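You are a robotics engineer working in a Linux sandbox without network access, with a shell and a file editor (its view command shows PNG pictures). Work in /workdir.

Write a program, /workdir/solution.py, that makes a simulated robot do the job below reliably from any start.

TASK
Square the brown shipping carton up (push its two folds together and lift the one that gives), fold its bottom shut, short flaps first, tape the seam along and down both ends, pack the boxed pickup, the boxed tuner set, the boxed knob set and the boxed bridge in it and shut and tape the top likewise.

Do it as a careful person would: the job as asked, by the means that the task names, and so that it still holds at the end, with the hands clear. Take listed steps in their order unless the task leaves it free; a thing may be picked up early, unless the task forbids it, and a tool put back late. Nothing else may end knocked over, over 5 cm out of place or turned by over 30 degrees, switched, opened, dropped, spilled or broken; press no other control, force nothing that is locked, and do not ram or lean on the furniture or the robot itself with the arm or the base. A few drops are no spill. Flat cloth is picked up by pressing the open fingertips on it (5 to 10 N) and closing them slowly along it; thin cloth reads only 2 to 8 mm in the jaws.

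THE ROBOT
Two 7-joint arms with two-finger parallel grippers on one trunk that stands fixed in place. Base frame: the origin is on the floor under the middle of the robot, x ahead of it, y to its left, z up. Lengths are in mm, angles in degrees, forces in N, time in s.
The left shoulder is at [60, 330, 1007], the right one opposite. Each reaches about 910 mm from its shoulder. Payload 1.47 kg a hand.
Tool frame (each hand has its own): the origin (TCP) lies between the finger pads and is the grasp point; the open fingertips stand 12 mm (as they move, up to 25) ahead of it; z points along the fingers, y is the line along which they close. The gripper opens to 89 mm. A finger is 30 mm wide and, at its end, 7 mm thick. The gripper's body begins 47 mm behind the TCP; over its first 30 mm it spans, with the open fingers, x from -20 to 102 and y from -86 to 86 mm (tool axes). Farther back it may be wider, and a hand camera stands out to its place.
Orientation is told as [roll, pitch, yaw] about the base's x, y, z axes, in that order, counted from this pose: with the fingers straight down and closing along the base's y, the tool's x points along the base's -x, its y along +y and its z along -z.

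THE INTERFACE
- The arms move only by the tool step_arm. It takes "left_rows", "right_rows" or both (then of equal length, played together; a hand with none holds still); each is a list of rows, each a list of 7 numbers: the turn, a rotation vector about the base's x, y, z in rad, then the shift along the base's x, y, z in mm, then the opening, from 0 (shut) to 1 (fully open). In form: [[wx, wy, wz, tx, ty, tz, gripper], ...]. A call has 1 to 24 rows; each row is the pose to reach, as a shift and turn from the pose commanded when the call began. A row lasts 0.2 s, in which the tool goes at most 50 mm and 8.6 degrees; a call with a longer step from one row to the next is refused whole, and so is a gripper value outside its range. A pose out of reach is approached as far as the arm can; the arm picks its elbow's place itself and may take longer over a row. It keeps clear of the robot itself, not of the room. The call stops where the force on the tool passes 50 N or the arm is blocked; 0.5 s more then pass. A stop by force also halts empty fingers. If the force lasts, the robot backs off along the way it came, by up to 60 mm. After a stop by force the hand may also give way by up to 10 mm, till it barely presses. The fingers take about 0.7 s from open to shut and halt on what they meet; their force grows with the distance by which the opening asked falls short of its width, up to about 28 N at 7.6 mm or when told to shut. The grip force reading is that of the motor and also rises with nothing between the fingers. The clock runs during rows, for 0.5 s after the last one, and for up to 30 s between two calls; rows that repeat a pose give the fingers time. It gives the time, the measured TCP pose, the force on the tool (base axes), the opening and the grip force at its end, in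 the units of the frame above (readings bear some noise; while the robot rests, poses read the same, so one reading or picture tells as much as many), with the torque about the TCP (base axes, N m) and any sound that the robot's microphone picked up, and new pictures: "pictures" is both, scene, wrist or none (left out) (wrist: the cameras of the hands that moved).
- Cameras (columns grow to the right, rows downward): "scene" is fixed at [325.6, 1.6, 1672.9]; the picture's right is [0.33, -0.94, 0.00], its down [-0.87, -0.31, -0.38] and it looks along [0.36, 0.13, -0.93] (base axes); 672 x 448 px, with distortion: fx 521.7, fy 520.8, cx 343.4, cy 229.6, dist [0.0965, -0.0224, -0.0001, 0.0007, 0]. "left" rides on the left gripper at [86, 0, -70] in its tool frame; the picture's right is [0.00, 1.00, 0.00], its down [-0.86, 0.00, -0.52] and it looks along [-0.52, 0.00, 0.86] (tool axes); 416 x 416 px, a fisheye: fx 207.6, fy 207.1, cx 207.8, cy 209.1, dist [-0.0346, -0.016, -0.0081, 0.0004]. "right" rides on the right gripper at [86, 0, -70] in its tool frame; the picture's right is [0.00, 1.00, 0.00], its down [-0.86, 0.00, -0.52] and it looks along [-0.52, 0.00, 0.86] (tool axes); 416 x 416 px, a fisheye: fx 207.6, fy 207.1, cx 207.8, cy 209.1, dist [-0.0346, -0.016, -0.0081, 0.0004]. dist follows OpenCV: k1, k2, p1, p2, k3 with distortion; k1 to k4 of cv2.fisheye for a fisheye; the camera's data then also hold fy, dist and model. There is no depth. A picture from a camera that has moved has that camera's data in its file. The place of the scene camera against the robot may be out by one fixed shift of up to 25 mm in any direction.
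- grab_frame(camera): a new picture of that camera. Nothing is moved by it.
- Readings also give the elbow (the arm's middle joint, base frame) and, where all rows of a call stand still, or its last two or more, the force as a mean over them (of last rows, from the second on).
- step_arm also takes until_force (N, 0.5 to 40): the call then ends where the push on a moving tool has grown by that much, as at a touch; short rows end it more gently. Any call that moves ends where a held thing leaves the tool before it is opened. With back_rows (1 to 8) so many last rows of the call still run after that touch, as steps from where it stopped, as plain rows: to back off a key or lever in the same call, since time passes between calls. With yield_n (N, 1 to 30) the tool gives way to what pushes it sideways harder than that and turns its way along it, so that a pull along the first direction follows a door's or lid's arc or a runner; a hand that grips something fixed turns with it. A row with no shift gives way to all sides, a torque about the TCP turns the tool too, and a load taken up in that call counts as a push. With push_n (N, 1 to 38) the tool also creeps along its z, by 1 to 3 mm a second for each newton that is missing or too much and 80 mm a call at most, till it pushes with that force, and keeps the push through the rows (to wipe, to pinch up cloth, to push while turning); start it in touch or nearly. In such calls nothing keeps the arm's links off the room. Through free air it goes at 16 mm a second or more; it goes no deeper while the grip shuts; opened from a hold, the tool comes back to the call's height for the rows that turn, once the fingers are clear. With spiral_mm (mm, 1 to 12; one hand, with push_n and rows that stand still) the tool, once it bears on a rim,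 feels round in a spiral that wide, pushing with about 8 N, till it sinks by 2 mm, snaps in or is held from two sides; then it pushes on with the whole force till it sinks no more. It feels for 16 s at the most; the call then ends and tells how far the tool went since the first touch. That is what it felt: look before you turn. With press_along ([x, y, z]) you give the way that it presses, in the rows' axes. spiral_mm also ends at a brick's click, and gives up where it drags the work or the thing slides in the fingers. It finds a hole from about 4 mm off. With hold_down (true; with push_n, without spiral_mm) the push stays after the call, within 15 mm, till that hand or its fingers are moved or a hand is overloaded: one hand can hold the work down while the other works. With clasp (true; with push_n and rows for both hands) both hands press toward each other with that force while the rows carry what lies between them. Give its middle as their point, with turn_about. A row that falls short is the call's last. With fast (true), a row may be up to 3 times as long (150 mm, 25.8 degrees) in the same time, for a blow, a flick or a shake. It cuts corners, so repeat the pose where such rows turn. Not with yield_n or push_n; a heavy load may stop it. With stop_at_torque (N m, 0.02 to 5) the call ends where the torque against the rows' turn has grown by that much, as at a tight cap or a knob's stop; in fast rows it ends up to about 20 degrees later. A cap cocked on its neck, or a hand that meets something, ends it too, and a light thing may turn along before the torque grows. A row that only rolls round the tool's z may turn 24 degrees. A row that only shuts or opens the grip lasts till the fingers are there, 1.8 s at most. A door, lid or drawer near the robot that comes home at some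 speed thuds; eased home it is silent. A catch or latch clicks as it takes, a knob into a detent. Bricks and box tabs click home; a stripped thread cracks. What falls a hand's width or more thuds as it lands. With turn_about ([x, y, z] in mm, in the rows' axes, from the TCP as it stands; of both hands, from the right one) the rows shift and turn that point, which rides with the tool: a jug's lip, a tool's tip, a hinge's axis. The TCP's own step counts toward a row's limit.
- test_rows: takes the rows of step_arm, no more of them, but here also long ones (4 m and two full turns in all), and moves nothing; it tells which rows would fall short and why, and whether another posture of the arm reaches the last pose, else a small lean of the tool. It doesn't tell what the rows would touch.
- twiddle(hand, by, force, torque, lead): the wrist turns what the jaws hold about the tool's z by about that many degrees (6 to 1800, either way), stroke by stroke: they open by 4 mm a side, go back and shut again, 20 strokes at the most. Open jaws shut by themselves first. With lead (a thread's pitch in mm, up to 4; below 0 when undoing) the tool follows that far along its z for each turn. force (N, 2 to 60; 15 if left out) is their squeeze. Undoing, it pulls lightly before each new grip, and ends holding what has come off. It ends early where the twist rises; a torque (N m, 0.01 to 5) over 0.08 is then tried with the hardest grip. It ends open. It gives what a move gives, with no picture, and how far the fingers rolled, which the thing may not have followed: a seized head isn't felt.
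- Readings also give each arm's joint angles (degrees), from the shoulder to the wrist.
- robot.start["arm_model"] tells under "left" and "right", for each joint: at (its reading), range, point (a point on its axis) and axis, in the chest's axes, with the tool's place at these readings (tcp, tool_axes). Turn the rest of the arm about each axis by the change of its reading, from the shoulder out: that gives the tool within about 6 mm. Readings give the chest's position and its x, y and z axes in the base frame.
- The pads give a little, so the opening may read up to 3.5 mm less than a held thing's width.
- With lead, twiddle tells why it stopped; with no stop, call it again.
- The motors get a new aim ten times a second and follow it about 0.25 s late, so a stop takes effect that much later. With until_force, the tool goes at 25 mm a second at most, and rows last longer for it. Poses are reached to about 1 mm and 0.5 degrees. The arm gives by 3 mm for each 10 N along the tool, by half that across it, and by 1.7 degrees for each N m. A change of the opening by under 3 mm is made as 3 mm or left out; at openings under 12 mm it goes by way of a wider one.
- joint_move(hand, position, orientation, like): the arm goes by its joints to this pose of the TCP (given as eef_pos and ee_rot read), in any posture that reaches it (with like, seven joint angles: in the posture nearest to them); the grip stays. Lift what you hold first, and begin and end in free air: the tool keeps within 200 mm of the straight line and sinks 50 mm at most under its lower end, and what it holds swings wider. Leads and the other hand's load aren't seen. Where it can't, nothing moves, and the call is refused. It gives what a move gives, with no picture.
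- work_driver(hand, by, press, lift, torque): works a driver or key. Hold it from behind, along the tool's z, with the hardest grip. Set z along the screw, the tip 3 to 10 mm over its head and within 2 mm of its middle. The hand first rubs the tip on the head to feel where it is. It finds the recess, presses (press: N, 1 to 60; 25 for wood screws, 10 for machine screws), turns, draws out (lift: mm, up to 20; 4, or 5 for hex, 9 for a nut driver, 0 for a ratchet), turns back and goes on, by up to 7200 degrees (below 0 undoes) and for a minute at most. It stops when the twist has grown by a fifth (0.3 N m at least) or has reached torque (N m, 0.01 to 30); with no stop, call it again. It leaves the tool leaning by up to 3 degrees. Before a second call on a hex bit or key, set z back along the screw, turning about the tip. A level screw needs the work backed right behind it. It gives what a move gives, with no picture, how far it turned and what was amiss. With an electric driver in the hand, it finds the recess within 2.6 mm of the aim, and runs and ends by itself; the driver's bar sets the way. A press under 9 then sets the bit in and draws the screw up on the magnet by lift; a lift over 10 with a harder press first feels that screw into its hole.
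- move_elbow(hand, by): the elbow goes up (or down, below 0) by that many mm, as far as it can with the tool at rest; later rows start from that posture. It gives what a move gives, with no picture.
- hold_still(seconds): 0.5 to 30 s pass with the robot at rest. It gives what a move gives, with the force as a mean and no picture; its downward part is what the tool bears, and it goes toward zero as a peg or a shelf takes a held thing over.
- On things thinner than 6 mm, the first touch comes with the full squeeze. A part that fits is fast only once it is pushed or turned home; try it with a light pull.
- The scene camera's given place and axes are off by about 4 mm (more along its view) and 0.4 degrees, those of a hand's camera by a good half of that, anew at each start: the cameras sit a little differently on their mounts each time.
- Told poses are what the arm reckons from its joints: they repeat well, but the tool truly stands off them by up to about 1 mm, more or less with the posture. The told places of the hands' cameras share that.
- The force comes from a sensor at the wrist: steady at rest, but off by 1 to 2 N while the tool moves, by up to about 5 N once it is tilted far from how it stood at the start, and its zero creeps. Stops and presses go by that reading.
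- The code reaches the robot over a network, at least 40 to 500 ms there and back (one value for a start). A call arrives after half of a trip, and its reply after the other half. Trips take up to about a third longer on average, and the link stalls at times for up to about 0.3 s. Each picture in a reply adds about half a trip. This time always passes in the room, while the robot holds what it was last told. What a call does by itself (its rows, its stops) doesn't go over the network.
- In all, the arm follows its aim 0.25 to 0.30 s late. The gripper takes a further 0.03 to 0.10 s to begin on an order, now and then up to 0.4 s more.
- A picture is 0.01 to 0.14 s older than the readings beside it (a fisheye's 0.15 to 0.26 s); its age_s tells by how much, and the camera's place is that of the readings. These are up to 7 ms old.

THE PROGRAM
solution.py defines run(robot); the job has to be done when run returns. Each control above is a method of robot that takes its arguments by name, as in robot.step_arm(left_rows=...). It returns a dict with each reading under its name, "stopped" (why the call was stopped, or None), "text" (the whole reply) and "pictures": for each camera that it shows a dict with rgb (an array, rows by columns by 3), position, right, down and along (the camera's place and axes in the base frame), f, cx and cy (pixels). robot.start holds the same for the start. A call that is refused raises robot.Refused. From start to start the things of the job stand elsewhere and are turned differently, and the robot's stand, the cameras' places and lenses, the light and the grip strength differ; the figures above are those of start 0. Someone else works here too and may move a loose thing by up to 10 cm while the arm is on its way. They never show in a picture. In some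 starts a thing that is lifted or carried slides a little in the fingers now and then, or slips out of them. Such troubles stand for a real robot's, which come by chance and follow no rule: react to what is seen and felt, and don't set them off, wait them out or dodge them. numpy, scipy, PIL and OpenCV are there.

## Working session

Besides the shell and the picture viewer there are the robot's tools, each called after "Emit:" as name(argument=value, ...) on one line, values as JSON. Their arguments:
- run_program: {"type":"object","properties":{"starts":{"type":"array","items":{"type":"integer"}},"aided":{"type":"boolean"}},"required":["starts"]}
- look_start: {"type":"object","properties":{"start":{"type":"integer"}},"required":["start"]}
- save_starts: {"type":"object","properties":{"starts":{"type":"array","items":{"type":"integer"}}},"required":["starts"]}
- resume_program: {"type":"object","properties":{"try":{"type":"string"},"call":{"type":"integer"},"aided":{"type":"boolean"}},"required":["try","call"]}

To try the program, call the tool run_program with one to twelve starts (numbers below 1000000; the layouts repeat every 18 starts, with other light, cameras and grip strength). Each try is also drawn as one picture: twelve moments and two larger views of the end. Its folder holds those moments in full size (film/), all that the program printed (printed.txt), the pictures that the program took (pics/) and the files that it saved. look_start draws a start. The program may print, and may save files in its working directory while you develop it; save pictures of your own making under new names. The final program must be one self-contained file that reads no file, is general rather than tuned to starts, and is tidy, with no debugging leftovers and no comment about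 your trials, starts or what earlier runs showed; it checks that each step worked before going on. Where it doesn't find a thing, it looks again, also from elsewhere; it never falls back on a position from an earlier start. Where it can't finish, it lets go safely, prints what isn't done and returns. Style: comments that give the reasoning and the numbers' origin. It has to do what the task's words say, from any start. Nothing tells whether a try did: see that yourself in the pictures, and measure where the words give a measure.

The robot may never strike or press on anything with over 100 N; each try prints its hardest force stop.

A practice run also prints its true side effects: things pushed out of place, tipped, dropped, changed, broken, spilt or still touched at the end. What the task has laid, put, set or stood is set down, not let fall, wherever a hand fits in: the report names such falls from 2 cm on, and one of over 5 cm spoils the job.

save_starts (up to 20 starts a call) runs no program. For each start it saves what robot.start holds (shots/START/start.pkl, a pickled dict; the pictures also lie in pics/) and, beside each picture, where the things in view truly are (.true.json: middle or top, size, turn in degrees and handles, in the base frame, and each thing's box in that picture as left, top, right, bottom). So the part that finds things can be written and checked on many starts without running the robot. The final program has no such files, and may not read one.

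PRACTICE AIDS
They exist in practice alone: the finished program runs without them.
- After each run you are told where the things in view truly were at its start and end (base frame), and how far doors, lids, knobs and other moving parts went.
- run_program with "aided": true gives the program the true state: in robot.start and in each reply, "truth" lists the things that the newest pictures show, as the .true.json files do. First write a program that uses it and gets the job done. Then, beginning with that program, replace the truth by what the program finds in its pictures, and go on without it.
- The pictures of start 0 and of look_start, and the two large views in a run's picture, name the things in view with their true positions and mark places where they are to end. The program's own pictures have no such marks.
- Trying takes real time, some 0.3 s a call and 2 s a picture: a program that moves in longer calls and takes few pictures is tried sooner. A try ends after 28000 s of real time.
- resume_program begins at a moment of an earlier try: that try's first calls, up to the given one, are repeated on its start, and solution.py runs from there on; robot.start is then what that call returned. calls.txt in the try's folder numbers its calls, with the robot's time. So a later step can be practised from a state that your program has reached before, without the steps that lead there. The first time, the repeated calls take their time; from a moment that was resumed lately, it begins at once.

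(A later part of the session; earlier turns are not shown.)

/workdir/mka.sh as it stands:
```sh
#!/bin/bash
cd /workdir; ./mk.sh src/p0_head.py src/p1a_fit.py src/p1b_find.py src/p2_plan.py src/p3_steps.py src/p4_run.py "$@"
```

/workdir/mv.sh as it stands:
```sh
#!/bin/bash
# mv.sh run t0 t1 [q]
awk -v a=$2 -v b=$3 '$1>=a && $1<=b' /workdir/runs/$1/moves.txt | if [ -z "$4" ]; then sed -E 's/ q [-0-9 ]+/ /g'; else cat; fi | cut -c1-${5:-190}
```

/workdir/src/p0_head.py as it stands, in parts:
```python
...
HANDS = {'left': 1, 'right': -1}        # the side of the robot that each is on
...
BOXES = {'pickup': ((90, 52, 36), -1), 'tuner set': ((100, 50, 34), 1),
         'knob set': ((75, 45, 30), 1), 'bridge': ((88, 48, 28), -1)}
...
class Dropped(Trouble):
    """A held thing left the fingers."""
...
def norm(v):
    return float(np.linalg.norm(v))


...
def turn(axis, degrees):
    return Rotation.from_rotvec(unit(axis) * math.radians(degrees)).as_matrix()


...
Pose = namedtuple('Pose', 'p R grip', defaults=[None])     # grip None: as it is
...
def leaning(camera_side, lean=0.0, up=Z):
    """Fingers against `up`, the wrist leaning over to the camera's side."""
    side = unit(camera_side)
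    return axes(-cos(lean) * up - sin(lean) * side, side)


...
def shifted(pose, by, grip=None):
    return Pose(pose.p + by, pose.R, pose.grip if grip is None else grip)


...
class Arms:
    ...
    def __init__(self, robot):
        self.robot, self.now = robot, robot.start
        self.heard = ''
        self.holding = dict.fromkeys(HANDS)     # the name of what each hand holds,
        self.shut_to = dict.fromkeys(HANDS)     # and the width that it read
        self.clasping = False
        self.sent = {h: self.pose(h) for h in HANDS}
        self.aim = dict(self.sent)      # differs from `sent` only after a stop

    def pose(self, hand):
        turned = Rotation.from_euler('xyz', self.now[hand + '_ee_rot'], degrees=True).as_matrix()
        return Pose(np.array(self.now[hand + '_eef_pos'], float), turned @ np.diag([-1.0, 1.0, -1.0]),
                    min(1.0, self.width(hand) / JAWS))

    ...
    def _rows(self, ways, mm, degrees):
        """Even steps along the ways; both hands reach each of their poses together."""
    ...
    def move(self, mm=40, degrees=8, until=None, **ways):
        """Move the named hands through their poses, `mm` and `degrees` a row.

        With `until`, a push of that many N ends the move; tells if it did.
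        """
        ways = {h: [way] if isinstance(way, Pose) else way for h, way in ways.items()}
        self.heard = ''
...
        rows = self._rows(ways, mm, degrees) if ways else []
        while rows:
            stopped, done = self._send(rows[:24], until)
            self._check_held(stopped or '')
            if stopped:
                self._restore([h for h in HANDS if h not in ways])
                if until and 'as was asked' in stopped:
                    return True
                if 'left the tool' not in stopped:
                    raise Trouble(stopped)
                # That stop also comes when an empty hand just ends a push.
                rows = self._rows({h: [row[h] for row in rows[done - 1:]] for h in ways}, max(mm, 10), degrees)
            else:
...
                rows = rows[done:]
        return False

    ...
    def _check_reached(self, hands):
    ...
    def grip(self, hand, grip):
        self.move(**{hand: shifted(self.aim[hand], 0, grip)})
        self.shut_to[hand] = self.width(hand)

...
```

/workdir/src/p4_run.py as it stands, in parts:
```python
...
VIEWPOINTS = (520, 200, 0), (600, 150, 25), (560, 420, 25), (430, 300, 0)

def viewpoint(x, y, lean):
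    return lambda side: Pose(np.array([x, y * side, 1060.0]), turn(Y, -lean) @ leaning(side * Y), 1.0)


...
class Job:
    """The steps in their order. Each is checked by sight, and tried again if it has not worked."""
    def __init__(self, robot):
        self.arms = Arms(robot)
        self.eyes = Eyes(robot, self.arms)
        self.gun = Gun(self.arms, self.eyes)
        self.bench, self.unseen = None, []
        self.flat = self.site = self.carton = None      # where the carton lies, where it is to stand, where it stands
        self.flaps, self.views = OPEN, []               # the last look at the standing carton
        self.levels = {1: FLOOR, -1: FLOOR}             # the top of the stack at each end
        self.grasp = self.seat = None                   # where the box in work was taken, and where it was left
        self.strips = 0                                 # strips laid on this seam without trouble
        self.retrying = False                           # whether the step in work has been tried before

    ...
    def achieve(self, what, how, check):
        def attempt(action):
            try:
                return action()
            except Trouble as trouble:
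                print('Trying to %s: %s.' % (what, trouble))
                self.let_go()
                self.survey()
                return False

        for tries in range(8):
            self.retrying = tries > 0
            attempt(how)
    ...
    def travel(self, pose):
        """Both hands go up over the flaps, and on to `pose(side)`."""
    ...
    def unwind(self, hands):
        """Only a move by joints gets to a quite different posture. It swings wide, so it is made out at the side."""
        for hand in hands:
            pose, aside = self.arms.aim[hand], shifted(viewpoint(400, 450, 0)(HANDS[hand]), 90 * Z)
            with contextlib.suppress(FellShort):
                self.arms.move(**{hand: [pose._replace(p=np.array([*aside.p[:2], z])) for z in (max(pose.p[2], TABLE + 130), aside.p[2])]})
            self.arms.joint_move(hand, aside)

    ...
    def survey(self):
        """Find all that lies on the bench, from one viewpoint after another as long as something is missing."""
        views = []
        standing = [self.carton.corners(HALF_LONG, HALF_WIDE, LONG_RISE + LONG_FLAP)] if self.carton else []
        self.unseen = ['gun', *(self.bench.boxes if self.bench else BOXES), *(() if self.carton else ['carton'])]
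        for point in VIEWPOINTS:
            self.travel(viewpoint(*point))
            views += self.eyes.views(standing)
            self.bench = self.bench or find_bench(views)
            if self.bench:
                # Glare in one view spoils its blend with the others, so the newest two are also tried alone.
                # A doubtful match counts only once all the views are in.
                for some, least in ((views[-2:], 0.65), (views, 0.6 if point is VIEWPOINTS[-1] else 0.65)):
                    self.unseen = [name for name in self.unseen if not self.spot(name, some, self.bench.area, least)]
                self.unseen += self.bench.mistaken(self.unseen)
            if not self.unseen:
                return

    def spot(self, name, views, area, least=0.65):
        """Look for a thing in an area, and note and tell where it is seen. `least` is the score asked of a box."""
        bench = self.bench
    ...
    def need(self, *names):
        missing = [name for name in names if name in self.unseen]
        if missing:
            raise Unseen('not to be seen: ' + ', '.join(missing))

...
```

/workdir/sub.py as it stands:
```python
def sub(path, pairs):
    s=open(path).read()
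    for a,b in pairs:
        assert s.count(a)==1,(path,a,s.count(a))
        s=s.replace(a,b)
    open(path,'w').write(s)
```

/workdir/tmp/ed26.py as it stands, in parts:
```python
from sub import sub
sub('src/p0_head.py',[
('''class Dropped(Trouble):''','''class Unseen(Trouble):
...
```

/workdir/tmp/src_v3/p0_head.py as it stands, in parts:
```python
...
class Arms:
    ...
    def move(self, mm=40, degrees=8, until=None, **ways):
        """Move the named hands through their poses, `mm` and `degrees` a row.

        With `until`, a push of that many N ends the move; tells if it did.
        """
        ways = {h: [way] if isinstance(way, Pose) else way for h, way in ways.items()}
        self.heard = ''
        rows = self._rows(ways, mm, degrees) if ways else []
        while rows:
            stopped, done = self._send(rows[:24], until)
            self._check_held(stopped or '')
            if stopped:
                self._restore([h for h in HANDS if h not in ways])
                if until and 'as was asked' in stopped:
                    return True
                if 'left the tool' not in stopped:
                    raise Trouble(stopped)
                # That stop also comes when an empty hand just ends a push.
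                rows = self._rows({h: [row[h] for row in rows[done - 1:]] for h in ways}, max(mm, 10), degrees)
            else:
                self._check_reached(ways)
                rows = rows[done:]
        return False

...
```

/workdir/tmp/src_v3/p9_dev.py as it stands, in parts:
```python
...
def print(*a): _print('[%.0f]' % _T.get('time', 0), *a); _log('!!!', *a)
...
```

```bash
cd /workdir && cp tmp/final_v3.py solution.py && cat > tmp/ed27.py <<'E'
from sub import sub
sub('src/p0_head.py', [
("""        self.heard = ''
        rows = self._rows(ways, mm, degrees) if ways else []
""", """        self.heard = ''
        # A hand that only lets go may stay where the thing held it, until it is next moved.
        moving = [h for h, way in ways.items() if any(norm(pose.p - self.sent[h].p) > 0.1 for pose in way)]
        rows = self._rows(ways, mm, degrees) if ways else []
"""),
("                self._check_reached(ways)\n", "                self._check_reached(moving)\n")])
E
./py tmp/ed27.py; grep -n -B8 -A6 '!!!' runs/080_start466/dev.txt | cut -c1-170; ./mv.sh 080_start466 455 475 "" 150
```

```text
58-405 _ach.pack.fetch.approach.spot box tuner set (716, 119) turned -90 [0.8, 0.79, 0.79] err +0.8 +0.9 -0.0 t0.6
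59-407 _ach.pack.fetch.approach.spot box tuner set (714, 121) turned -90 [0.67, 0.67, 0.55] err -1.4 -0.7 +0.3 t0.6
60-424 _ach.pack.stow.see carton  ((551, -53) turned -6, [0, 0]) [0.38] err +3.2 -1.5 +0.8 z792 tilt90 backB=90 frontB=90 leftB=90 leftW=88 rightB=90 t0.5
61-445 _ach.packed.see carton  ((556, -55) turned -7, [0, 0]) [0.38] err +2.6 -3.4 -0.1 z792 tilt90 backB=90 frontB=90 leftB=90 leftW=88 rightB=90 t0.7
62-   packed tuner set [0.79, 0.62] ('-0.3 -2.0 +0.4', 764.0, 0)
63-== pack the knob set 444.7
64-463 _ach.pack.fetch.approach.spot box knob set (811, -165) turned -104 [0.77, 0.77, 0.76] err -0.1 -1.1 -1.2 t0.5
65-466 _ach.pack.fetch.approach.spot box knob set (811, -164) turned -103 [0.75, 0.74, 0.59] err -0.7 -0.8 +0.2 t0.5
66:!!! Trying to pack the knob set: the right hand does not feel the surface where it was seen.
67-485 _ach.survey.spot gun  (623, -453) turned 4 [0.72, 0.69] err +1.8 -4.7 +2.1 t0.4
68-485 _ach.survey.spot box knob set (781, -87) turned -103 [0.68, 0.51, 0.45] err -0.1 +1.6 -0.8 t0.6
69-485 _ach.survey.spot box bridge (780, -306) turned -92 [0.68, 0.68, 0.58] err +1.8 +2.7 +0.2 t0.7
70-495 _ach.pack.fetch.approach.spot box knob set (780, -87) turned -101 [0.74, 0.74, 0.74] err -0.7 +1.1 +0.8 t0.5
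71-497 _ach.pack.fetch.approach.spot box knob set (780, -86) turned -102 [0.78, 0.77, 0.76] err -1.0 +0.8 -0.1 t0.4
72-508 _ach.pack.fetch.spot box knob set (765, -174) turned -103 [0.76, 0.76, 0.6] err -1.8 -0.5 +0.2 t0.6
455.2 park:2104 |l 525 181 1023 F 0.7 0.1 -0.2 w89/0 
461.2 fetch:2120 |r 773 -176 1000 F 0.6 0.0 0.1 w0/22 
463.4 approach:1928 |r 802 -170 892 F 0.6 -0.1 0.0 w0/23 
466.2 approach:1928 |r 807 -168 830 F 0.7 0.0 0.1 w0/23 
468.1 fetch:2126 |r 804 -167 826 F 0.7 -0.2 0.4 w0/22 
470.9 slide_box:1672 |r 805 -166 796 F 0.6 -0.1 0.0 w0/23 
471.9 slide_box:1673 |r 804 -166 793 F 0.6 -0.2 0.0 w0/23 
472.9 slide_box:1673 |r 805 -167 791 F 0.6 -0.1 0.2 w0/23 
473.8 slide_box:1673 |r 805 -167 788 F 0.5 -0.2 0.1 w0/23 
474.8 slide_box:1673 |r 805 -167 785 F 0.7 -0.1 0.3 w0/23 
```

```bash
cd /workdir && cat > tmp/t131.py <<'E'
# joint 3 (elbow swing) and wrist bend round each move_elbow call, and how far the tool strayed
import glob,re,sys
for d in sorted(glob.glob('runs/080_*')):
    ts=[float(l.split()[1]) for l in open(d+'/calls.txt') if 'move_elbow' in l]
    L=[l for l in open(d+'/moves.txt')]
    worst={}
    for l in L:
        w=l.split()[1].split(':')[0]
        for m in re.finditer(r'\|([lr]) .*? q ((?:-?\d+ ?){7})',l):
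            q=list(map(int,m.group(2).split()))
            if q[5]<worst.get((w,m.group(1)),14): worst[w,m.group(1)]=q[5]
    print(d[5:],ts,worst)
E
./py tmp/t131.py; ./mv.sh 080_start464 66 92 q 200
```

```text
080_start453 [52.0, 53.1, 57.9, 58.9, 252.1, 268.1] {('square_up', 'r'): 6, ('hold_shut', 'l'): 2, ('tape', 'l'): -74, ('rise', 'l'): -73, ('go', 'l'): -79, ('unwind', 'l'): -95, ('_check_reached', 'l'): -95}
080_start456 [73.6, 78.4, 262.9, 277.0] {('fold_short_flaps', 'l'): -10, ('fold', 'l'): -17, ('hold_shut', 'l'): 13}
080_start461 [288.6, 305.2] {('fold_short_flaps', 'l'): -12, ('fold', 'l'): -16}
080_start462 [81.0, 86.0, 87.1] {('fold_short_flaps', 'l'): -11, ('fold', 'l'): -15}
080_start464 [46.4, 74.3, 75.7, 80.0, 81.1, 270.6, 288.3] {('square_up', 'r'): 9}
080_start466 [83.4, 287.8, 303.2] {('hold_shut', 'l'): 6, ('fold_short_flaps', 'l'): 6, ('fold', 'l'): -1}
68.6 square_up:1330 |l 503 236 947 F -0.6 -0.2 -0.6 w62/0 q 6 12 -21 120 59 86 44 |r 486 34 768 F -0.1 -0.4 0.3 w62/0 q -4 36 42 125 22 9 101  
70.9 square_up:1331 |l 503 237 933 F -0.5 -0.5 -0.7 w62/0 q 6 13 -21 120 59 85 42 |r 486 35 769 F -0.1 -0.5 0.4 w62/0 q -4 36 42 125 22 9 101  
73.3 square_up:1334 |r 484 10 783 F -0.2 0.0 0.0 w62/0 q -10 33 46 128 24 11 98  
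79.0 square_up:1339 |l 500 240 857 F -0.4 -0.1 -0.5 w62/0 q 15 1 -16 143 72 40 17 |r 485 18 849 F -0.4 -0.5 0.2 w62/0 q 1 17 33 131 119 27 -1  
82.8 quarter_turn:1255 |l 500 237 858 F 0.5 5.7 -0.8 w62/0 q 16 1 -16 143 73 39 18 |r 487 30 849 F -1.6 -6.8 1.9 w62/1 q 3 19 33 129 120 25 -2  
87.7 quarter_turn:1259 |l 469 201 882 F 0.4 8.4 -2.0 w62/1 q 9 47 -14 80 38 120 98 |r 449 -3 881 F -0.8 -8.7 0.3 w62/1 q -3 42 25 95 43 87 121  
89.3 quarter_turn:1261 |l 469 201 870 F -0.5 10.0 3.3 w63/2 q 8 48 -14 80 38 119 97 |r 449 -3 869 F -1.6 -10.0 5.5 w63/3 q -3 44 24 95 42 87 119  
90.4 quarter_turn:1263 |l 470 211 868 F -0.8 0.3 -1.0 w62/0 q 8 48 -14 80 37 119 96 |r 446 -16 868 F -0.1 -0.4 0.5 w62/0 q -4 42 24 97 42 87 118  stopped in row 3 (left hand): the held thing left the 
91.8 quarter_turn:1263 |l 471 226 867 F -0.8 0.0 -1.1 w62/0 q 6 49 -14 79 36 120 95 |r 445 -28 867 F 0.3 0.1 0.3 w62/0 q -5 42 24 98 42 88 118  
```

```bash
cd /workdir && grep -n "hold_shut\|unwind" runs/080_start453/moves.txt | cut -c1-130; awk '$1>=165 && $1<=252' runs/080_start453/moves.txt | grep "|l" | cut -c1-170 | head -40; grep joint_move runs/080_start453/calls.txt
```

```text
46:143.0 hold_shut:1467 |l 355 110 1008 F 0.0 -0.1 0.3 w89/0 q 22 -51 15 167 51 26 128  
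47:145.4 hold_shut:1469 |l 356 108 937 F -2.7 0.0 11.7 w90/1 q 45 -36 2 170 72 2 107  
195:535.0 hold_shut:1467 |l 351 102 935 F -0.1 0.4 0.7 w89/0 q 18 -40 27 168 86 20 99  
196:537.4 hold_shut:1469 |l 352 100 864 F 0.7 -1.0 9.9 w90/2 q 8 -24 37 164 125 19 58  
197:538.3 hold_shut:1470 |l 352 100 863 F -0.7 -0.6 13.7 w90/2 q 7 -24 38 164 126 19 58  
234:629.5 unwind:1872 |l 398 449 1116 F -0.1 0.4 -0.3 w89/0 q 100 -30 -104 78 175 -95 -94  
188.2 tape:1633 |l 453 259 996 F 0.5 0.3 -0.1 w53/0 q 21 -16 -24 132 26 65 78  
194.7 tape:1635 |l 458 136 958 F 0.4 0.1 -0.3 w53/0 q 28 -10 -13 135 34 51 86  
196.2 tape:1637 |l 458 137 945 F -3.1 0.7 10.0 w54/3 q 28 -9 -13 136 36 50 84  
197.2 tape:1638 |l 458 137 945 F -2.3 -0.7 11.9 w54/2 q 28 -9 -13 136 36 50 84  
207.4 tape:1648 |l 460 136 945 F -1.7 0.5 14.4 w54/3 q 28 -9 -13 136 36 49 84  
218.6 tape:1657 |l 455 189 1026 F 0.0 0.5 -0.3 w53/0 q 26 -17 -18 129 27 64 89  
234.0 rise:1847 |l 456 189 1032 F 0.1 0.0 -0.3 w53/0 q 25 -17 -18 128 27 65 89 |r 349 -273 1032 F -0.2 0.1 -0.1 w49/0 q 23 -36 -9 137 -5 80 20  
237.5 go:1853 |l 404 216 1081 F 0.1 0.1 -0.2 w89/0 q 22 -28 -15 128 18 75 97 |r 413 16 1082 F -0.1 0.0 0.5 w89/0 q 21 -9 14 114 26 64 113  
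241.8 taped:2091 |r 539 56 978 F 0.0 0.4 0.1 w89/0 q 28 30 15 76 -8 75 85 |l 215 106 984 F 0.0 0.2 0.3 w89/0 q 29 -63 37 158 13 64 136  
243.8 rise:1847 |l 216 107 1032 F 0.3 0.2 0.1 w89/0 q 27 -63 33 151 10 71 133 |r 539 57 1032 F -0.1 -0.2 0.7 w89/0 q 29 30 15 66 -8 84 84  
246.2 go:1853 |l 404 218 1081 F -0.6 0.0 -0.2 w89/0 q 22 -29 -15 129 18 74 98 |r 416 18 1081 F -0.2 0.1 0.1 w89/0 q 21 -8 14 112 26 64 112  
250.9 turn_over:1352 |l 411 234 850 F 0.0 -1.1 -0.1 w62/0 q 16 39 -27 104 42 111 87 |r 426 5 851 F 0.2 0.0 0.3 w63/0 q 13 46 8 89 45 96 113  
1 6.0 s joint_move
2 11.7 s joint_move
35 75.5 s joint_move
74 151.6 s joint_move
241 470.7 s joint_move
278 544.5 s joint_move
324 636.6 s joint_move
```

```bash
cd /workdir && awk '$1>=528 && $1<=650' runs/080_start453/moves.txt | grep "|l" | cut -c1-150 | head -40
```

```text
530.7 go:1853 |l 406 205 1008 F 0.1 0.6 -0.5 w89/0 q 0 -25 5 138 29 68 84 |r 408 6 1007 F -0.2 -0.1 0.2 w89/0 q 32 -9 4 126 27 51 110  
535.0 hold_shut:1467 |l 351 102 935 F -0.1 0.4 0.7 w89/0 q 18 -40 27 168 86 20 99  
537.4 hold_shut:1469 |l 352 100 864 F 0.7 -1.0 9.9 w90/2 q 8 -24 37 164 125 19 58  
538.3 hold_shut:1470 |l 352 100 863 F -0.7 -0.6 13.7 w90/2 q 7 -24 38 164 126 19 58  
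583.3 tape:1633 |l 457 248 922 F 0.1 0.2 -0.2 w53/0 q 120 -77 -74 111 125 -74 -34  
589.9 tape:1635 |l 461 126 884 F 0.1 0.3 -0.1 w53/0 q 137 -74 -81 112 119 -64 -21  
591.5 tape:1637 |l 461 126 871 F -0.8 -0.6 9.0 w53/1 q 136 -74 -83 112 118 -62 -21  
592.5 tape:1638 |l 461 126 871 F -1.3 0.0 13.2 w54/3 q 136 -74 -83 112 118 -62 -21  
609.3 tape:1657 |l 459 179 953 F -0.2 0.6 0.0 w53/0 q 130 -72 -73 108 126 -73 -26  
623.0 rise:1847 |l 459 179 959 F -0.5 0.3 -0.3 w53/0 q 130 -72 -72 107 126 -73 -26 |r 349 -273 959 F -0.5 -0.1 0.2 w49/0 q 18 -34 -6 148 -4 67 18  
626.4 go:1853 |l 408 206 1007 F -0.1 0.6 -0.3 w89/0 q 124 -66 -64 113 133 -79 -22 |r 415 7 1008 F -0.7 -0.3 0.4 w89/0 q 20 -8 15 124 29 53 108  
629.5 unwind:1872 |l 398 449 1116 F -0.1 0.4 -0.3 w89/0 q 100 -30 -104 78 175 -95 -94  
630.4 _check_reached:379 |l 399 449 1115 F 0.0 0.5 -0.2 w89/0 q 100 -30 -104 79 175 -95 -94  
639.1 go:1853 |l 408 206 1008 F -0.3 0.6 -0.2 w89/0 q -8 -25 11 137 32 69 82 |r 415 7 1008 F -0.4 0.1 0.2 w89/0 q 20 -8 15 124 29 53 108  
643.4 taped:2091 |r 536 39 906 F -0.7 0.1 0.3 w89/0 q 26 29 15 88 -8 64 87 |l 214 106 910 F 0.0 0.3 0.3 w89/0 q 20 -73 57 167 40 60 121  
645.6 let_go:1836 |l 204 105 934 F -0.1 0.1 0.3 w89/0 q 20 -76 53 164 36 65 122 |r 536 39 931 F -0.4 0.0 0.0 w89/0 q 26 28 15 86 -8 67 86  
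646.5 rise:1847 |l 204 105 959 F 0.1 0.0 0.3 w89/0 q 19 -77 49 161 33 68 120 |r 535 39 958 F -0.5 0.0 0.2 w89/0 q 26 27 15 83 -8 71 86  
```

```bash
cd /workdir && cat > tmp/ed28.py <<'E'
from sub import sub
sub('src/p4_run.py', [
("""def viewpoint(x, y, lean):
    return lambda side: Pose(np.array([x, y * side, 1060.0]), turn(Y, -lean) @ leaning(side * Y), 1.0)
""", """def viewpoint(x, y, lean, offset=0):
    return lambda side: Pose(np.array([x, y * side, 1060.0]) + offset, turn(Y, -lean) @ leaning(side * Y), 1.0)
"""),
("""        self.bench, self.unseen = None, []
""", """        self.bench, self.unseen = None, []
        self.misses = 0                                 # surveys in a row that left something unseen
"""),
("""        self.survey()
        self.need(*self.unseen)
        self.gun.home""", """        self.survey()
        while 0 < self.misses < 4:
            self.survey()
        self.need(*self.unseen)
        self.gun.home"""),
("""        for point in VIEWPOINTS:
            self.travel(viewpoint(*point))
""", """        # Glare stays where it is as long as the cameras do, so after a miss they look from other places.
        offset = turn(Z, 110 * self.misses) @ X * 45 * bool(self.misses)
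        for point in VIEWPOINTS:
            self.travel(viewpoint(*point, offset))
"""),
("""            if not self.unseen:
                return

""", """            if not self.unseen:
                break
        self.misses = self.misses + 1 if self.unseen else 0

"""),
("pose, aside = self.arms.aim[hand], shifted(viewpoint(400, 450, 0)(HANDS[hand]), 90 * Z)", "pose, aside = self.arms.aim[hand], viewpoint(400, 450, 0, 90 * Z)(HANDS[hand])"),
])
E
./py tmp/ed28.py
cat > src/p9_drop.py <<'E'


# ---- dev only: the first survey misses the bridge; two boxes are tumbled out of the hand
_spot = Job.spot
def _blind(self, name, *a, **k):
    if name == 'bridge' and not self.gun.home and self.misses < 2: return None
    return _spot(self, name, *a, **k)
Job.spot = _blind
_grasp_box = grasp_box; _dropped = set()
def grasp_box(arms, hand, box, grasp):
    _grasp_box(arms, hand, box, grasp)
    odd = int(arms.robot.start['left_eef_pos'][0] * 10) % 2
    if box.name not in _dropped and (list(BOXES).index(box.name) + odd) % 2:
        _dropped.add(box.name)
        p = arms.aim[hand]
        arms.move(**{hand: Pose(p.p - 110 * Z, turn(p.R[:, 0], 42 * np.sign(p.R[1, 1] * p.R[0, 0] * -1) ) @ p.R)})
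        arms.holding[hand] = None
        arms.grip(hand, 1.0)
        raise Dropped('dev drop of the ' + box.name, p.p)
E
./mka.sh src/p9_dev.py src/p9_drop.py; sed -n '/^def find_box/,/^def /p;/^def box_guesses/,/^def /p' src/p1b_find.py | head -90
```

```text
built
def box_guesses(views, area, name, size, tumbled):
    """Where a box may lie with a face of this size up: by its print, and by its outline, which is all that glare leaves."""
    long, wide, high = size
    middle, radius = logo_disc(size)
    plan = Plan(views, area, TABLE + high)
    own = ink(plan.colours, name)
    light = np.tanh((plan.bright - ndimage.gaussian_filter(np.nan_to_num(plan.bright), 5)) / 0.25)
    change = np.linalg.norm(np.concatenate(np.gradient(plan.colours * (2, 3, 5), axis=(0, 1)), axis=2), axis=2)
    edges = change / (change + 0.3) - 0.3

    def by_print(e, u):
        top = (np.abs(e) < long / 2) & (np.abs(u) < wide / 2)
        logo = np.hypot(e - middle[0], u - middle[1]) < radius
        return [(light, top & (u > wide / 4), 0.3), (light, logo, 0.3), (own - 0.6 * light, top & (u < wide / 4) & ~logo, 1)]

    def by_outline(e, u):
        out = np.maximum(np.abs(e) - long / 2, np.abs(u) - wide / 2)
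        return [(edges, np.abs(out) < 2.5, 1), (edges, np.abs(out - 14) < 6, -1)]

    outlines = plan.match(by_outline, 78, range(0, 180, 12), 4)
    guesses = [(place, 0, True) for place, _ in plan.match(by_print, 57, range(-180, 180, 12), 5) + outlines]
    guesses += [(place, 180, True) for place, _ in outlines]
    if tumbled:     # a plain face may be up
        guesses += [(place, 0, False) for place, _ in plan.match_block(own, long, wide, range(0, 180, 12), 3) + outlines]
    return [Box(name, size, printed, Place(*place.c[:2], TABLE + high / 2, wrap(place.yaw + turned)))
            for place, turned, printed in guesses]


def find_box(views, area, name, gun, last, tumbled, least):
def find_box(views, area, name, gun, last, tumbled, least):
    """A box that lies as it came or, if it may have tumbled, on any long face. One wide and one narrow face are printed."""
    long, wide, high = BOXES[name][0]
    guesses = [guess for size in ((long, wide, high), (long, high, wide))[:1 + tumbled]
               for guess in box_guesses(views, area, name, size, tumbled)]
    # The gun's red handle and round hub look much like a box's print.
    taken = [*gun_outline(gun), gun.at(ROLL[0], -ROLL[1])] if gun else []
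    guesses = [guess for guess in guesses if all(norm(guess.c - point) > 33 for point in taken)]
    return best_of((fit_box(views, guess, 10, 12) for guess in guesses + [last] if guess), least)


def hand_strokes():
```

Emit:
run_program(starts=[450,451,454,457,458,463], aided=true)

```text
start 450: the program ran to its end; ended at 910 s after 469 calls; force stops 0; side effects: none; picture: runs/082_start450/film.png
truly, at the start (base frame, mm): boxed pickup middle [758.0, 323.0, 758.0], turned 79.0 degrees; brown shipping carton inside top [570.0, 120.0, 818.0], turned -90.0 degrees; boxed tuner set middle [822.0, 186.0, 757.0], turned -99.0 degrees; boxed knob set middle [638.0, 279.0, 755.0], turned 81.0 degrees; boxed bridge middle [824.0, -74.0, 754.0], turned 12.0 degrees; brown shipping carton back bottom flap middle [526.0, -30.0, 751.0], turned to 0.0 degrees (shut 90.0, open 0.0); brown shipping carton back wall middle [615.0, -30.0, 751.0], turned to 178.0 degrees (shut 90.0, open 0.0); brown shipping carton front bottom flap middle [526.0, 120.0, 742.0], turned to 0.0 degrees (shut 90.0, open 0.0); red tape gun middle [613.0, -232.0, 769.0], turned 0.0 degrees; brown shipping carton left bottom flap middle [530.0, 150.0, 748.0], turned to 0.0 degrees (shut 90.0, open 0.0); brown shipping carton back top flap middle [704.0, -30.0, 751.0], turned to 0.0 degrees (shut 90.0, open 0.0); brown shipping carton left wall middle [615.0, 150.0, 748.0], turned to 2.0 degrees (shut 90.0, open 0.0); brown shipping carton front top flap middle [704.0, 120.0, 742.0], turned to 0.0 degrees (shut 90.0, open 0.0); brown shipping carton left top flap middle [700.0, 150.0, 748.0], turned to 0.0 degrees (shut 90.0, open 0.0)
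truly, at the end (base frame, mm): brown shipping carton middle [564.0, 134.0, 792.0], turned -7.0 degrees; brown shipping carton right top flap middle [625.0, 48.0, 839.0], turned to 90.0 degrees (shut 90.0, open 0.0); brown shipping carton back top flap middle [554.0, 19.0, 843.0], turned to 90.2 degrees (shut 90.0, open 0.0); brown shipping carton left top flap middle [488.0, 67.0, 839.0], turned to 90.0 degrees (shut 90.0, open 0.0); brown shipping carton right wall middle [663.0, 45.0, 792.0], turned to 88.3 degrees (shut 90.0, open 0.0); brown shipping carton left wall middle [450.0, 71.0, 792.0], turned to 88.3 degrees (shut 90.0, open 0.0); brown shipping carton front top flap middle [559.0, 96.0, 843.0], turned to 90.3 degrees (shut 90.0, open 0.0); brown shipping carton back wall middle [549.0, -19.0, 792.0], turned to 91.7 degrees (shut 90.0, open 0.0); red tape gun middle [610.0, -233.0, 769.0], turned 0.0 degrees; carton leaflet middle [1004.0, 30.0, 873.0], turned -90.0 degrees
truly, parts that move: brown shipping carton back bottom flap turns from 90 (shut) to 0 (open) degrees: 0 at the start, -0.1 to 90.3 on the way, 90 at the end; brown shipping carton back wall turns from 90 (shut) to 0 (open) degrees: 178 at the start, 45 to 178 on the way, 91.7 at the end; brown shipping carton front bottom flap turns from 90 (shut) to 0 (open) degrees: 0 at the start, 0 to 90.3 on the way, 90 at the end; brown shipping carton left bottom flap turns from 90 (shut) to 0 (open) degrees: 0 at the start, 0 to 123.1 on the way, 89.7 at the end; brown shipping carton back top flap turns from 90 (shut) to 0 (open) degrees: 0 at the start, -1.2 to 90.3 on the way, 90.2 at the end; brown shipping carton left wall turns from 90 (shut) to 0 (open) degrees: 2 at the start, 2 to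 135 on the way, 88.3 at the end; brown shipping carton front top flap turns from 90 (shut) to 0 (open) degrees: 0 at the start, -0.9 to 90.3 on the way, 90.3 at the end; brown shipping carton left top flap turns from 90 (shut) to 0 (open) degrees: 0 at the start, 0 to 108.8 on the way, 90 at the end
[363] Trying to pack the pickup: dev drop of the pickup.
[408] Trying to pack the pickup: the pickup is no longer where it was.
[569] Trying to pack the knob set: the left hand fell short of its pose.

start 451: the program ran to its end; ended at 760 s after 428 calls; force stops 0; side effects: none; picture: runs/082_start451/film.png
truly, at the start (base frame, mm): boxed pickup middle [736.0, 195.0, 758.0], turned -135.0 degrees; brown shipping carton inside top [492.0, 23.0, 818.0], turned -114.0 degrees; boxed tuner set middle [604.0, 268.0, 757.0], turned -77.0 degrees; boxed knob set middle [732.0, 52.0, 755.0], turned 118.0 degrees; boxed bridge middle [710.0, -127.0, 754.0], turned -95.0 degrees; brown shipping carton back wall middle [471.0, -132.0, 751.0], turned to 178.0 degrees (shut 90.0, open 0.0); brown shipping carton back bottom flap middle [390.0, -95.0, 751.0], turned to 0.0 degrees (shut 90.0, open 0.0); brown shipping carton back top flap middle [552.0, -168.0, 751.0], turned to 0.0 degrees (shut 90.0, open 0.0); red tape gun middle [578.0, -278.0, 769.0], turned 1.0 degrees; brown shipping carton left bottom flap middle [468.0, 67.0, 748.0], turned to 0.0 degrees (shut 90.0, open 0.0); brown shipping carton front bottom flap middle [452.0, 42.0, 742.0], turned to 0.0 degrees (shut 90.0, open 0.0); brown shipping carton left wall middle [545.0, 32.0, 748.0], turned to 2.0 degrees (shut 90.0, open 0.0); brown shipping carton front top flap middle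 [614.0, -32.0, 742.0], turned to 0.0 degrees (shut 90.0, open 0.0); brown shipping carton left top flap middle [622.0, -3.0, 748.0], turned to 0.0 degrees (shut 90.0, open 0.0); wound copper coil middle [605.0, 450.0, 746.0], turned -90.0 degrees; flat ceramic magnet middle [655.0, 450.0, 743.0], turned -90.0 degrees
truly, at the end (base frame, mm): brown shipping carton middle [513.0, 115.0, 792.0], turned -8.0 degrees; brown shipping carton right top flap middle [573.0, 28.0, 839.0], turned to 90.0 degrees (shut 90.0, open 0.0); brown shipping carton back top flap middle [503.0, 0.0, 843.0], turned to 90.3 degrees (shut 90.0, open 0.0); brown shipping carton right wall middle [611.0, 25.0, 792.0], turned to 87.6 degrees (shut 90.0, open 0.0); brown shipping carton left top flap middle [438.0, 49.0, 839.0], turned to 90.0 degrees (shut 90.0, open 0.0); brown shipping carton left wall middle [400.0, 53.0, 792.0], turned to 87.6 degrees (shut 90.0, open 0.0); brown shipping carton front top flap middle [508.0, 77.0, 843.0], turned to 90.3 degrees (shut 90.0, open 0.0); brown shipping carton back wall middle [498.0, -38.0, 792.0], turned to 92.4 degrees (shut 90.0, open 0.0); red tape gun middle [577.0, -278.0, 769.0], turned 2.0 degrees; carton leaflet middle [940.0, -26.0, 873.0], turned -86.0 degrees
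truly, parts that move: brown shipping carton back wall turns from 90 (shut) to 0 (open) degrees: 178 at the start, 45 to 178 on the way, 92.4 at the end; brown shipping carton back bottom flap turns from 90 (shut) to 0 (open) degrees: 0 at the start, -1.1 to 90.3 on the way, 90 at the end; brown shipping carton back top flap turns from 90 (shut) to 0 (open) degrees: 0 at the start, -1.4 to 90.3 on the way, 90.3 at the end; brown shipping carton left bottom flap turns from 90 (shut) to 0 (open) degrees: 0 at the start, 0 to 122.9 on the way, 89.7 at the end; brown shipping carton front bottom flap turns from 90 (shut) to 0 (open) degrees: 0 at the start, -1.5 to 90.3 on the way, 90 at the end; brown shipping carton left wall turns from 90 (shut) to 0 (open) degrees: 2 at the start, 2 to 135 on the way, 87.6 at the end; brown shipping carton front top flap turns from 90 (shut) to 0 (open) degrees: 0 at the start, -1 to 90.3 on the way, 90.3 at the end; brown shipping carton left top flap turns from 90 (shut) to 0 (open) degrees: 0 at the start, 0 to 109.4 on the way, 90 at the end
[334] Trying to pack the pickup: dev drop of the pickup.
[477] Trying to pack the knob set: the left hand fell short of its pose.

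start 454: the program ran to its end; ended at 870 s after 421 calls; force stops 0; side effects: none; picture: runs/082_start454/film.png
truly, at the start (base frame, mm): brown shipping carton middle [569.0, 23.0, 742.0], turned 98.0 degrees; boxed pickup middle [758.0, 165.0, 758.0], turned -164.0 degrees; brown shipping carton inside top [613.0, 30.0, 818.0], turned 98.0 degrees; boxed tuner set middle [781.0, -78.0, 757.0], turned -122.0 degrees; boxed knob set middle [564.0, -168.0, 755.0], turned 90.0 degrees; boxed bridge middle [670.0, -233.0, 754.0], turned -12.0 degrees; red tape gun middle [585.0, -388.0, 769.0], turned -4.0 degrees; brown shipping carton back top flap middle [460.0, 159.0, 751.0], turned to 0.0 degrees (shut 90.0, open 0.0); brown shipping carton back wall middle [548.0, 172.0, 751.0], turned to 178.0 degrees (shut 90.0, open 0.0); brown shipping carton front top flap middle [481.0, 11.0, 742.0], turned to 0.0 degrees (shut 90.0, open 0.0); brown shipping carton left wall middle [573.0, -6.0, 748.0], turned to 2.0 degrees (shut 90.0, open 0.0); brown shipping carton left top flap middle [489.0, -19.0, 748.0], turned to 0.0 degrees (shut 90.0, open 0.0); brown shipping carton left bottom flap middle [657.0, 6.0, 748.0], turned to 0.0 degrees (shut 90.0, open 0.0); brown shipping carton back bottom flap middle [636.0, 184.0, 751.0], turned to 0.0 degrees (shut 90.0, open 0.0); brown shipping carton front bottom flap middle [657.0, 36.0, 742.0], turned to 0.0 degrees (shut 90.0, open 0.0); carton leaflet middle [965.0, -81.0, 873.0], turned -84.0 degrees
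truly, at the end (base frame, mm): brown shipping carton middle [496.0, -39.0, 792.0], turned 174.0 degrees; brown shipping carton left top flap middle [570.0, 29.0, 839.0], turned to 90.0 degrees (shut 90.0, open 0.0); brown shipping carton front top flap middle [500.0, -1.0, 843.0], turned to 90.1 degrees (shut 90.0, open 0.0); brown shipping carton left wall middle [608.0, 27.0, 792.0], turned to 87.7 degrees (shut 90.0, open 0.0); brown shipping carton right top flap middle [433.0, 46.0, 839.0], turned to 90.0 degrees (shut 90.0, open 0.0); brown shipping carton right wall middle [395.0, 49.0, 792.0], turned to 87.7 degrees (shut 90.0, open 0.0); brown shipping carton back top flap middle [503.0, 76.0, 843.0], turned to 90.3 degrees (shut 90.0, open 0.0); brown shipping carton back wall middle [507.0, 114.0, 792.0], turned to 92.3 degrees (shut 90.0, open 0.0); carton leaflet middle [965.0, -81.0, 873.0], turned -84.0 degrees; red tape gun middle [584.0, -387.0, 769.0], turned -4.0 degrees; wound copper coil middle [655.0, 350.0, 746.0], turned -90.0 degrees
truly, parts that move: brown shipping carton back top flap turns from 90 (shut) to 0 (open) degrees: 0 at the start, -0.3 to 90.3 on the way, 90.3 at the end; brown shipping carton back wall turns from 90 (shut) to 0 (open) degrees: 178 at the start, 45 to 178 on the way, 92.3 at the end; brown shipping carton front top flap turns from 90 (shut) to 0 (open) degrees: 0 at the start, -0.9 to 90.1 on the way, 90.1 at the end; brown shipping carton left wall turns from 90 (shut) to 0 (open) degrees: 2 at the start, 2 to 135 on the way, 87.7 at the end; brown shipping carton left top flap turns from 90 (shut) to 0 (open) degrees: 0 at the start, 0 to 110.5 on the way, 90 at the end; brown shipping carton left bottom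 flap turns from 90 (shut) to 0 (open) degrees: 0 at the start, 0 to 122.1 on the way, 89.7 at the end; brown shipping carton back bottom flap turns from 90 (shut) to 0 (open) degrees: 0 at the start, -0.9 to 90.3 on the way, 90 at the end; brown shipping carton front bottom flap turns from 90 (shut) to 0 (open) degrees: 0 at the start, -0.5 to 90.3 on the way, 90 at the end
[394] Trying to pack the pickup: dev drop of the pickup.
[570] Trying to pack the knob set: dev drop of the knob set.

start 457: the program ran to its end; ended at 864 s after 464 calls; force stops 0; side effects: none; picture: runs/082_start457/film.png
truly, at the start (base frame, mm): boxed pickup middle [728.0, 149.0, 758.0], turned 144.0 degrees; brown shipping carton inside top [545.0, -64.0, 818.0], turned -119.0 degrees; boxed tuner set middle [787.0, -5.0, 757.0], turned 30.0 degrees; boxed knob set middle [779.0, -136.0, 755.0], turned 73.0 degrees; boxed bridge middle [783.0, -263.0, 754.0], turned 0.0 degrees; brown shipping carton back top flap middle [589.0, -259.0, 751.0], turned to 0.0 degrees (shut 90.0, open 0.0); brown shipping carton back wall middle [512.0, -216.0, 751.0], turned to 178.0 degrees (shut 90.0, open 0.0); red tape gun middle [665.0, -390.0, 769.0], turned 5.0 degrees; brown shipping carton left bottom flap middle [524.0, -18.0, 748.0], turned to 0.0 degrees (shut 90.0, open 0.0); brown shipping carton front bottom flap middle [506.0, -42.0, 742.0], turned to 0.0 degrees (shut 90.0, open 0.0); brown shipping carton back bottom flap middle [434.0, -174.0, 751.0], turned to 0.0 degrees (shut 90.0, open 0.0); brown shipping carton left wall middle [599.0, -59.0, 748.0], turned to 2.0 degrees (shut 90.0, open 0.0); brown shipping carton front top flap middle [662.0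, -128.0, 742.0], turned to 0.0 degrees (shut 90.0, open 0.0); brown shipping carton left top flap middle [673.0, -100.0, 748.0], turned to 0.0 degrees (shut 90.0, open 0.0); wound copper coil middle [655.0, 350.0, 746.0], turned -90.0 degrees
truly, at the end (base frame, mm): brown shipping carton middle [516.0, 109.0, 792.0], turned -7.0 degrees; brown shipping carton right top flap middle [578.0, 24.0, 839.0], turned to 90.0 degrees (shut 90.0, open 0.0); brown shipping carton back top flap middle [508.0, -6.0, 843.0], turned to 90.3 degrees (shut 90.0, open 0.0); brown shipping carton left top flap middle [442.0, 42.0, 839.0], turned to 90.0 degrees (shut 90.0, open 0.0); brown shipping carton right wall middle [616.0, 20.0, 792.0], turned to 88.0 degrees (shut 90.0, open 0.0); brown shipping carton left wall middle [404.0, 45.0, 792.0], turned to 88.0 degrees (shut 90.0, open 0.0); brown shipping carton front top flap middle [512.0, 71.0, 843.0], turned to 90.3 degrees (shut 90.0, open 0.0); brown shipping carton back wall middle [503.0, -44.0, 792.0], turned to 92.0 degrees (shut 90.0, open 0.0); carton leaflet middle [972.0, -55.0, 873.0], turned -90.0 degrees; red tape gun middle [667.0, -391.0, 769.0], turned 5.0 degrees
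truly, parts that move: brown shipping carton back top flap turns from 90 (shut) to 0 (open) degrees: 0 at the start, -1.3 to 90.3 on the way, 90.3 at the end; brown shipping carton back wall turns from 90 (shut) to 0 (open) degrees: 178 at the start, 45 to 178 on the way, 92 at the end; brown shipping carton left bottom flap turns from 90 (shut) to 0 (open) degrees: 0 at the start, 0 to 124 on the way, 89.7 at the end; brown shipping carton front bottom flap turns from 90 (shut) to 0 (open) degrees: 0 at the start, -2.9 to 90.3 on the way, 90 at the end; brown shipping carton back bottom flap turns from 90 (shut) to 0 (open) degrees: 0 at the start, -1.1 to 90.3 on the way, 90 at the end; brown shipping carton left wall turns from 90 (shut) to 0 (open) degrees: 2 at the start, 2 to 135 on the way, 88 at the end; brown shipping carton front top flap turns from 90 (shut) to 0 (open) degrees: 0 at the start, -0.2 to 90.3 on the way, 90.3 at the end; brown shipping carton left top flap turns from 90 (shut) to 0 (open) degrees: 0 at the start, 0 to 110.3 on the way, 90 at the end
[347] Trying to pack the pickup: the left hand fell short of its pose.
[441] Trying to pack the tuner set: the tuner set is no longer where it was.
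[570] Trying to pack the knob set: dev drop of the knob set.

start 458: the program ran to its end; ended at 869 s after 453 calls; force stops 0; side effects: none; picture: runs/082_start458/film.png
truly, at the start (base frame, mm): boxed pickup middle [607.0, 270.0, 758.0], turned 168.0 degrees; brown shipping carton inside top [520.0, 70.0, 818.0], turned -90.0 degrees; boxed tuner set middle [745.0, 176.0, 757.0], turned 96.0 degrees; boxed knob set middle [805.0, 0.0, 755.0], turned -123.0 degrees; boxed bridge middle [798.0, -123.0, 754.0], turned 63.0 degrees; brown shipping carton left bottom flap middle [480.0, 100.0, 748.0], turned to 0.0 degrees (shut 90.0, open 0.0); brown shipping carton back bottom flap middle [476.0, -80.0, 751.0], turned to 0.0 degrees (shut 90.0, open 0.0); brown shipping carton left wall middle [565.0, 100.0, 748.0], turned to 2.0 degrees (shut 90.0, open 0.0); brown shipping carton front bottom flap middle [476.0, 70.0, 742.0], turned to 0.0 degrees (shut 90.0, open 0.0); brown shipping carton back wall middle [565.0, -80.0, 751.0], turned to 178.0 degrees (shut 90.0, open 0.0); red tape gun middle [563.0, -282.0, 769.0], turned 0.0 degrees; wound copper coil middle [655.0, 450.0, 746.0], turned -90.0 degrees; brown shipping carton left top flap middle [650.0, 100.0, 748.0], turned to 0.0 degrees (shut 90.0, open 0.0); brown shipping carton back top flap middle [654.0, -80.0, 751.0], turned to 0.0 degrees (shut 90.0, open 0.0); brown shipping carton front top flap middle [654.0, 70.0, 742.0], turned to 0.0 degrees (shut 90.0, open 0.0); flat ceramic magnet middle [705.0, 450.0, 743.0], turned -90.0 degrees
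truly, at the end (base frame, mm): brown shipping carton middle [507.0, 147.0, 792.0], turned -6.0 degrees; brown shipping carton right top flap middle [570.0, 62.0, 839.0], turned to 89.8 degrees (shut 90.0, open 0.0); brown shipping carton back top flap middle [500.0, 32.0, 843.0], turned to 90.0 degrees (shut 90.0, open 0.0); brown shipping carton left top flap middle [433.0, 79.0, 839.0], turned to 89.8 degrees (shut 90.0, open 0.0); brown shipping carton right wall middle [608.0, 59.0, 792.0], turned to 88.0 degrees (shut 90.0, open 0.0); brown shipping carton left wall middle [395.0, 82.0, 792.0], turned to 88.0 degrees (shut 90.0, open 0.0); brown shipping carton front top flap middle [503.0, 109.0, 843.0], turned to 90.1 degrees (shut 90.0, open 0.0); brown shipping carton back wall middle [496.0, -6.0, 792.0], turned to 92.0 degrees (shut 90.0, open 0.0); red tape gun middle [561.0, -284.0, 769.0], turned 0.0 degrees; carton leaflet middle [954.0, -20.0, 873.0], turned -90.0 degrees
truly, parts that move: brown shipping carton left bottom flap turns from 90 (shut) to 0 (open) degrees: 0 at the start, 0 to 123 on the way, 89.7 at the end; brown shipping carton back bottom flap turns from 90 (shut) to 0 (open) degrees: 0 at the start, -0.6 to 90.3 on the way, 90 at the end; brown shipping carton left wall turns from 90 (shut) to 0 (open) degrees: 2 at the start, 2 to 135 on the way, 88 at the end; brown shipping carton front bottom flap turns from 90 (shut) to 0 (open) degrees: 0 at the start, -0.5 to 90.3 on the way, 90 at the end; brown shipping carton back wall turns from 90 (shut) to 0 (open) degrees: 178 at the start, 45 to 178 on the way, 92 at the end; brown shipping carton left top flap turns from 90 (shut) to 0 (open) degrees: 0 at the start, 0 to 107.4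 on the way, 89.8 at the end; brown shipping carton back top flap turns from 90 (shut) to 0 (open) degrees: 0 at the start, -1.4 to 90 on the way, 90 at the end; brown shipping carton front top flap turns from 90 (shut) to 0 (open) degrees: 0 at the start, -0.8 to 90.1 on the way, 90.1 at the end
[362] Trying to pack the pickup: dev drop of the pickup.
[542] Trying to pack the knob set: dev drop of the knob set.

start 463: the program ran to its end; ended at 806 s after 468 calls; force stops 0; side effects: none; picture: runs/082_start463/film.png
truly, at the start (base frame, mm): boxed pickup middle [668.0, 209.0, 758.0], turned -90.0 degrees; brown shipping carton inside top [437.0, 99.0, 818.0], turned -95.0 degrees; boxed tuner set middle [670.0, 69.0, 757.0], turned -102.0 degrees; boxed knob set middle [658.0, -58.0, 755.0], turned 115.0 degrees; boxed bridge middle [736.0, -169.0, 754.0], turned 46.0 degrees; brown shipping carton back wall middle [469.0, -54.0, 751.0], turned to 178.0 degrees (shut 90.0, open 0.0); brown shipping carton back bottom flap middle [381.0, -47.0, 751.0], turned to 0.0 degrees (shut 90.0, open 0.0); brown shipping carton back top flap middle [558.0, -61.0, 751.0], turned to 0.0 degrees (shut 90.0, open 0.0); red tape gun middle [544.0, -302.0, 769.0], turned -1.0 degrees; brown shipping carton left wall middle [484.0, 125.0, 748.0], turned to 2.0 degrees (shut 90.0, open 0.0); brown shipping carton left bottom flap middle [400.0, 132.0, 748.0], turned to 0.0 degrees (shut 90.0, open 0.0); brown shipping carton front bottom flap middle [393.0, 103.0, 742.0], turned to 0.0 degrees (shut 90.0, open 0.0); brown shipping carton left top flap middle [569.0, 118.0, 748.0], turned to 0.0 degrees (shut 90.0, open 0.0); brown shipping carton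 front top flap middle [570.0, 88.0, 742.0], turned to 0.0 degrees (shut 90.0, open 0.0); wound copper coil middle [605.0, 400.0, 746.0], turned -90.0 degrees; flat ceramic magnet middle [655.0, 400.0, 743.0], turned -90.0 degrees
truly, at the end (base frame, mm): brown shipping carton middle [460.0, 150.0, 792.0], turned -7.0 degrees; brown shipping carton right top flap middle [521.0, 64.0, 839.0], turned to 90.0 degrees (shut 90.0, open 0.0); brown shipping carton back top flap middle [450.0, 35.0, 843.0], turned to 90.3 degrees (shut 90.0, open 0.0); brown shipping carton right wall middle [559.0, 60.0, 792.0], turned to 88.1 degrees (shut 90.0, open 0.0); brown shipping carton left top flap middle [385.0, 83.0, 839.0], turned to 90.0 degrees (shut 90.0, open 0.0); brown shipping carton left wall middle [347.0, 86.0, 792.0], turned to 88.1 degrees (shut 90.0, open 0.0); brown shipping carton front top flap middle [455.0, 112.0, 843.0], turned to 90.3 degrees (shut 90.0, open 0.0); brown shipping carton back wall middle [446.0, -3.0, 792.0], turned to 91.9 degrees (shut 90.0, open 0.0); red tape gun middle [541.0, -302.0, 769.0], turned -1.0 degrees; carton leaflet middle [938.0, -94.0, 873.0], turned -83.0 degrees
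truly, parts that move: brown shipping carton back wall turns from 90 (shut) to 0 (open) degrees: 178 at the start, 45 to 178 on the way, 91.9 at the end; brown shipping carton back bottom flap turns from 90 (shut) to 0 (open) degrees: 0 at the start, -0.7 to 90.3 on the way, 90 at the end; brown shipping carton back top flap turns from 90 (shut) to 0 (open) degrees: 0 at the start, -1.6 to 90.3 on the way, 90.3 at the end; brown shipping carton left wall turns from 90 (shut) to 0 (open) degrees: 2 at the start, 2 to 135 on the way, 88.1 at the end; brown shipping carton left bottom flap turns from 90 (shut) to 0 (open) degrees: 0 at the start, 0 to 126 on the way, 89.7 at the end; brown shipping carton front bottom flap turns from 90 (shut) to 0 (open) degrees: 0 at the start, -1.5 to 90.3 on the way, 90 at the end; brown shipping carton left top flap turns from 90 (shut) to 0 (open) degrees: 0 at the start, 0 to 109 on the way, 90 at the end; brown shipping carton front top flap turns from 90 (shut) to 0 (open) degrees: 0 at the start, -0.1 to 90.3 on the way, 90.3 at the end
[296] Trying to pack the pickup: the left hand fell short of its pose.
[432] Trying to pack the knob set: the right hand fell short of its pose.
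```

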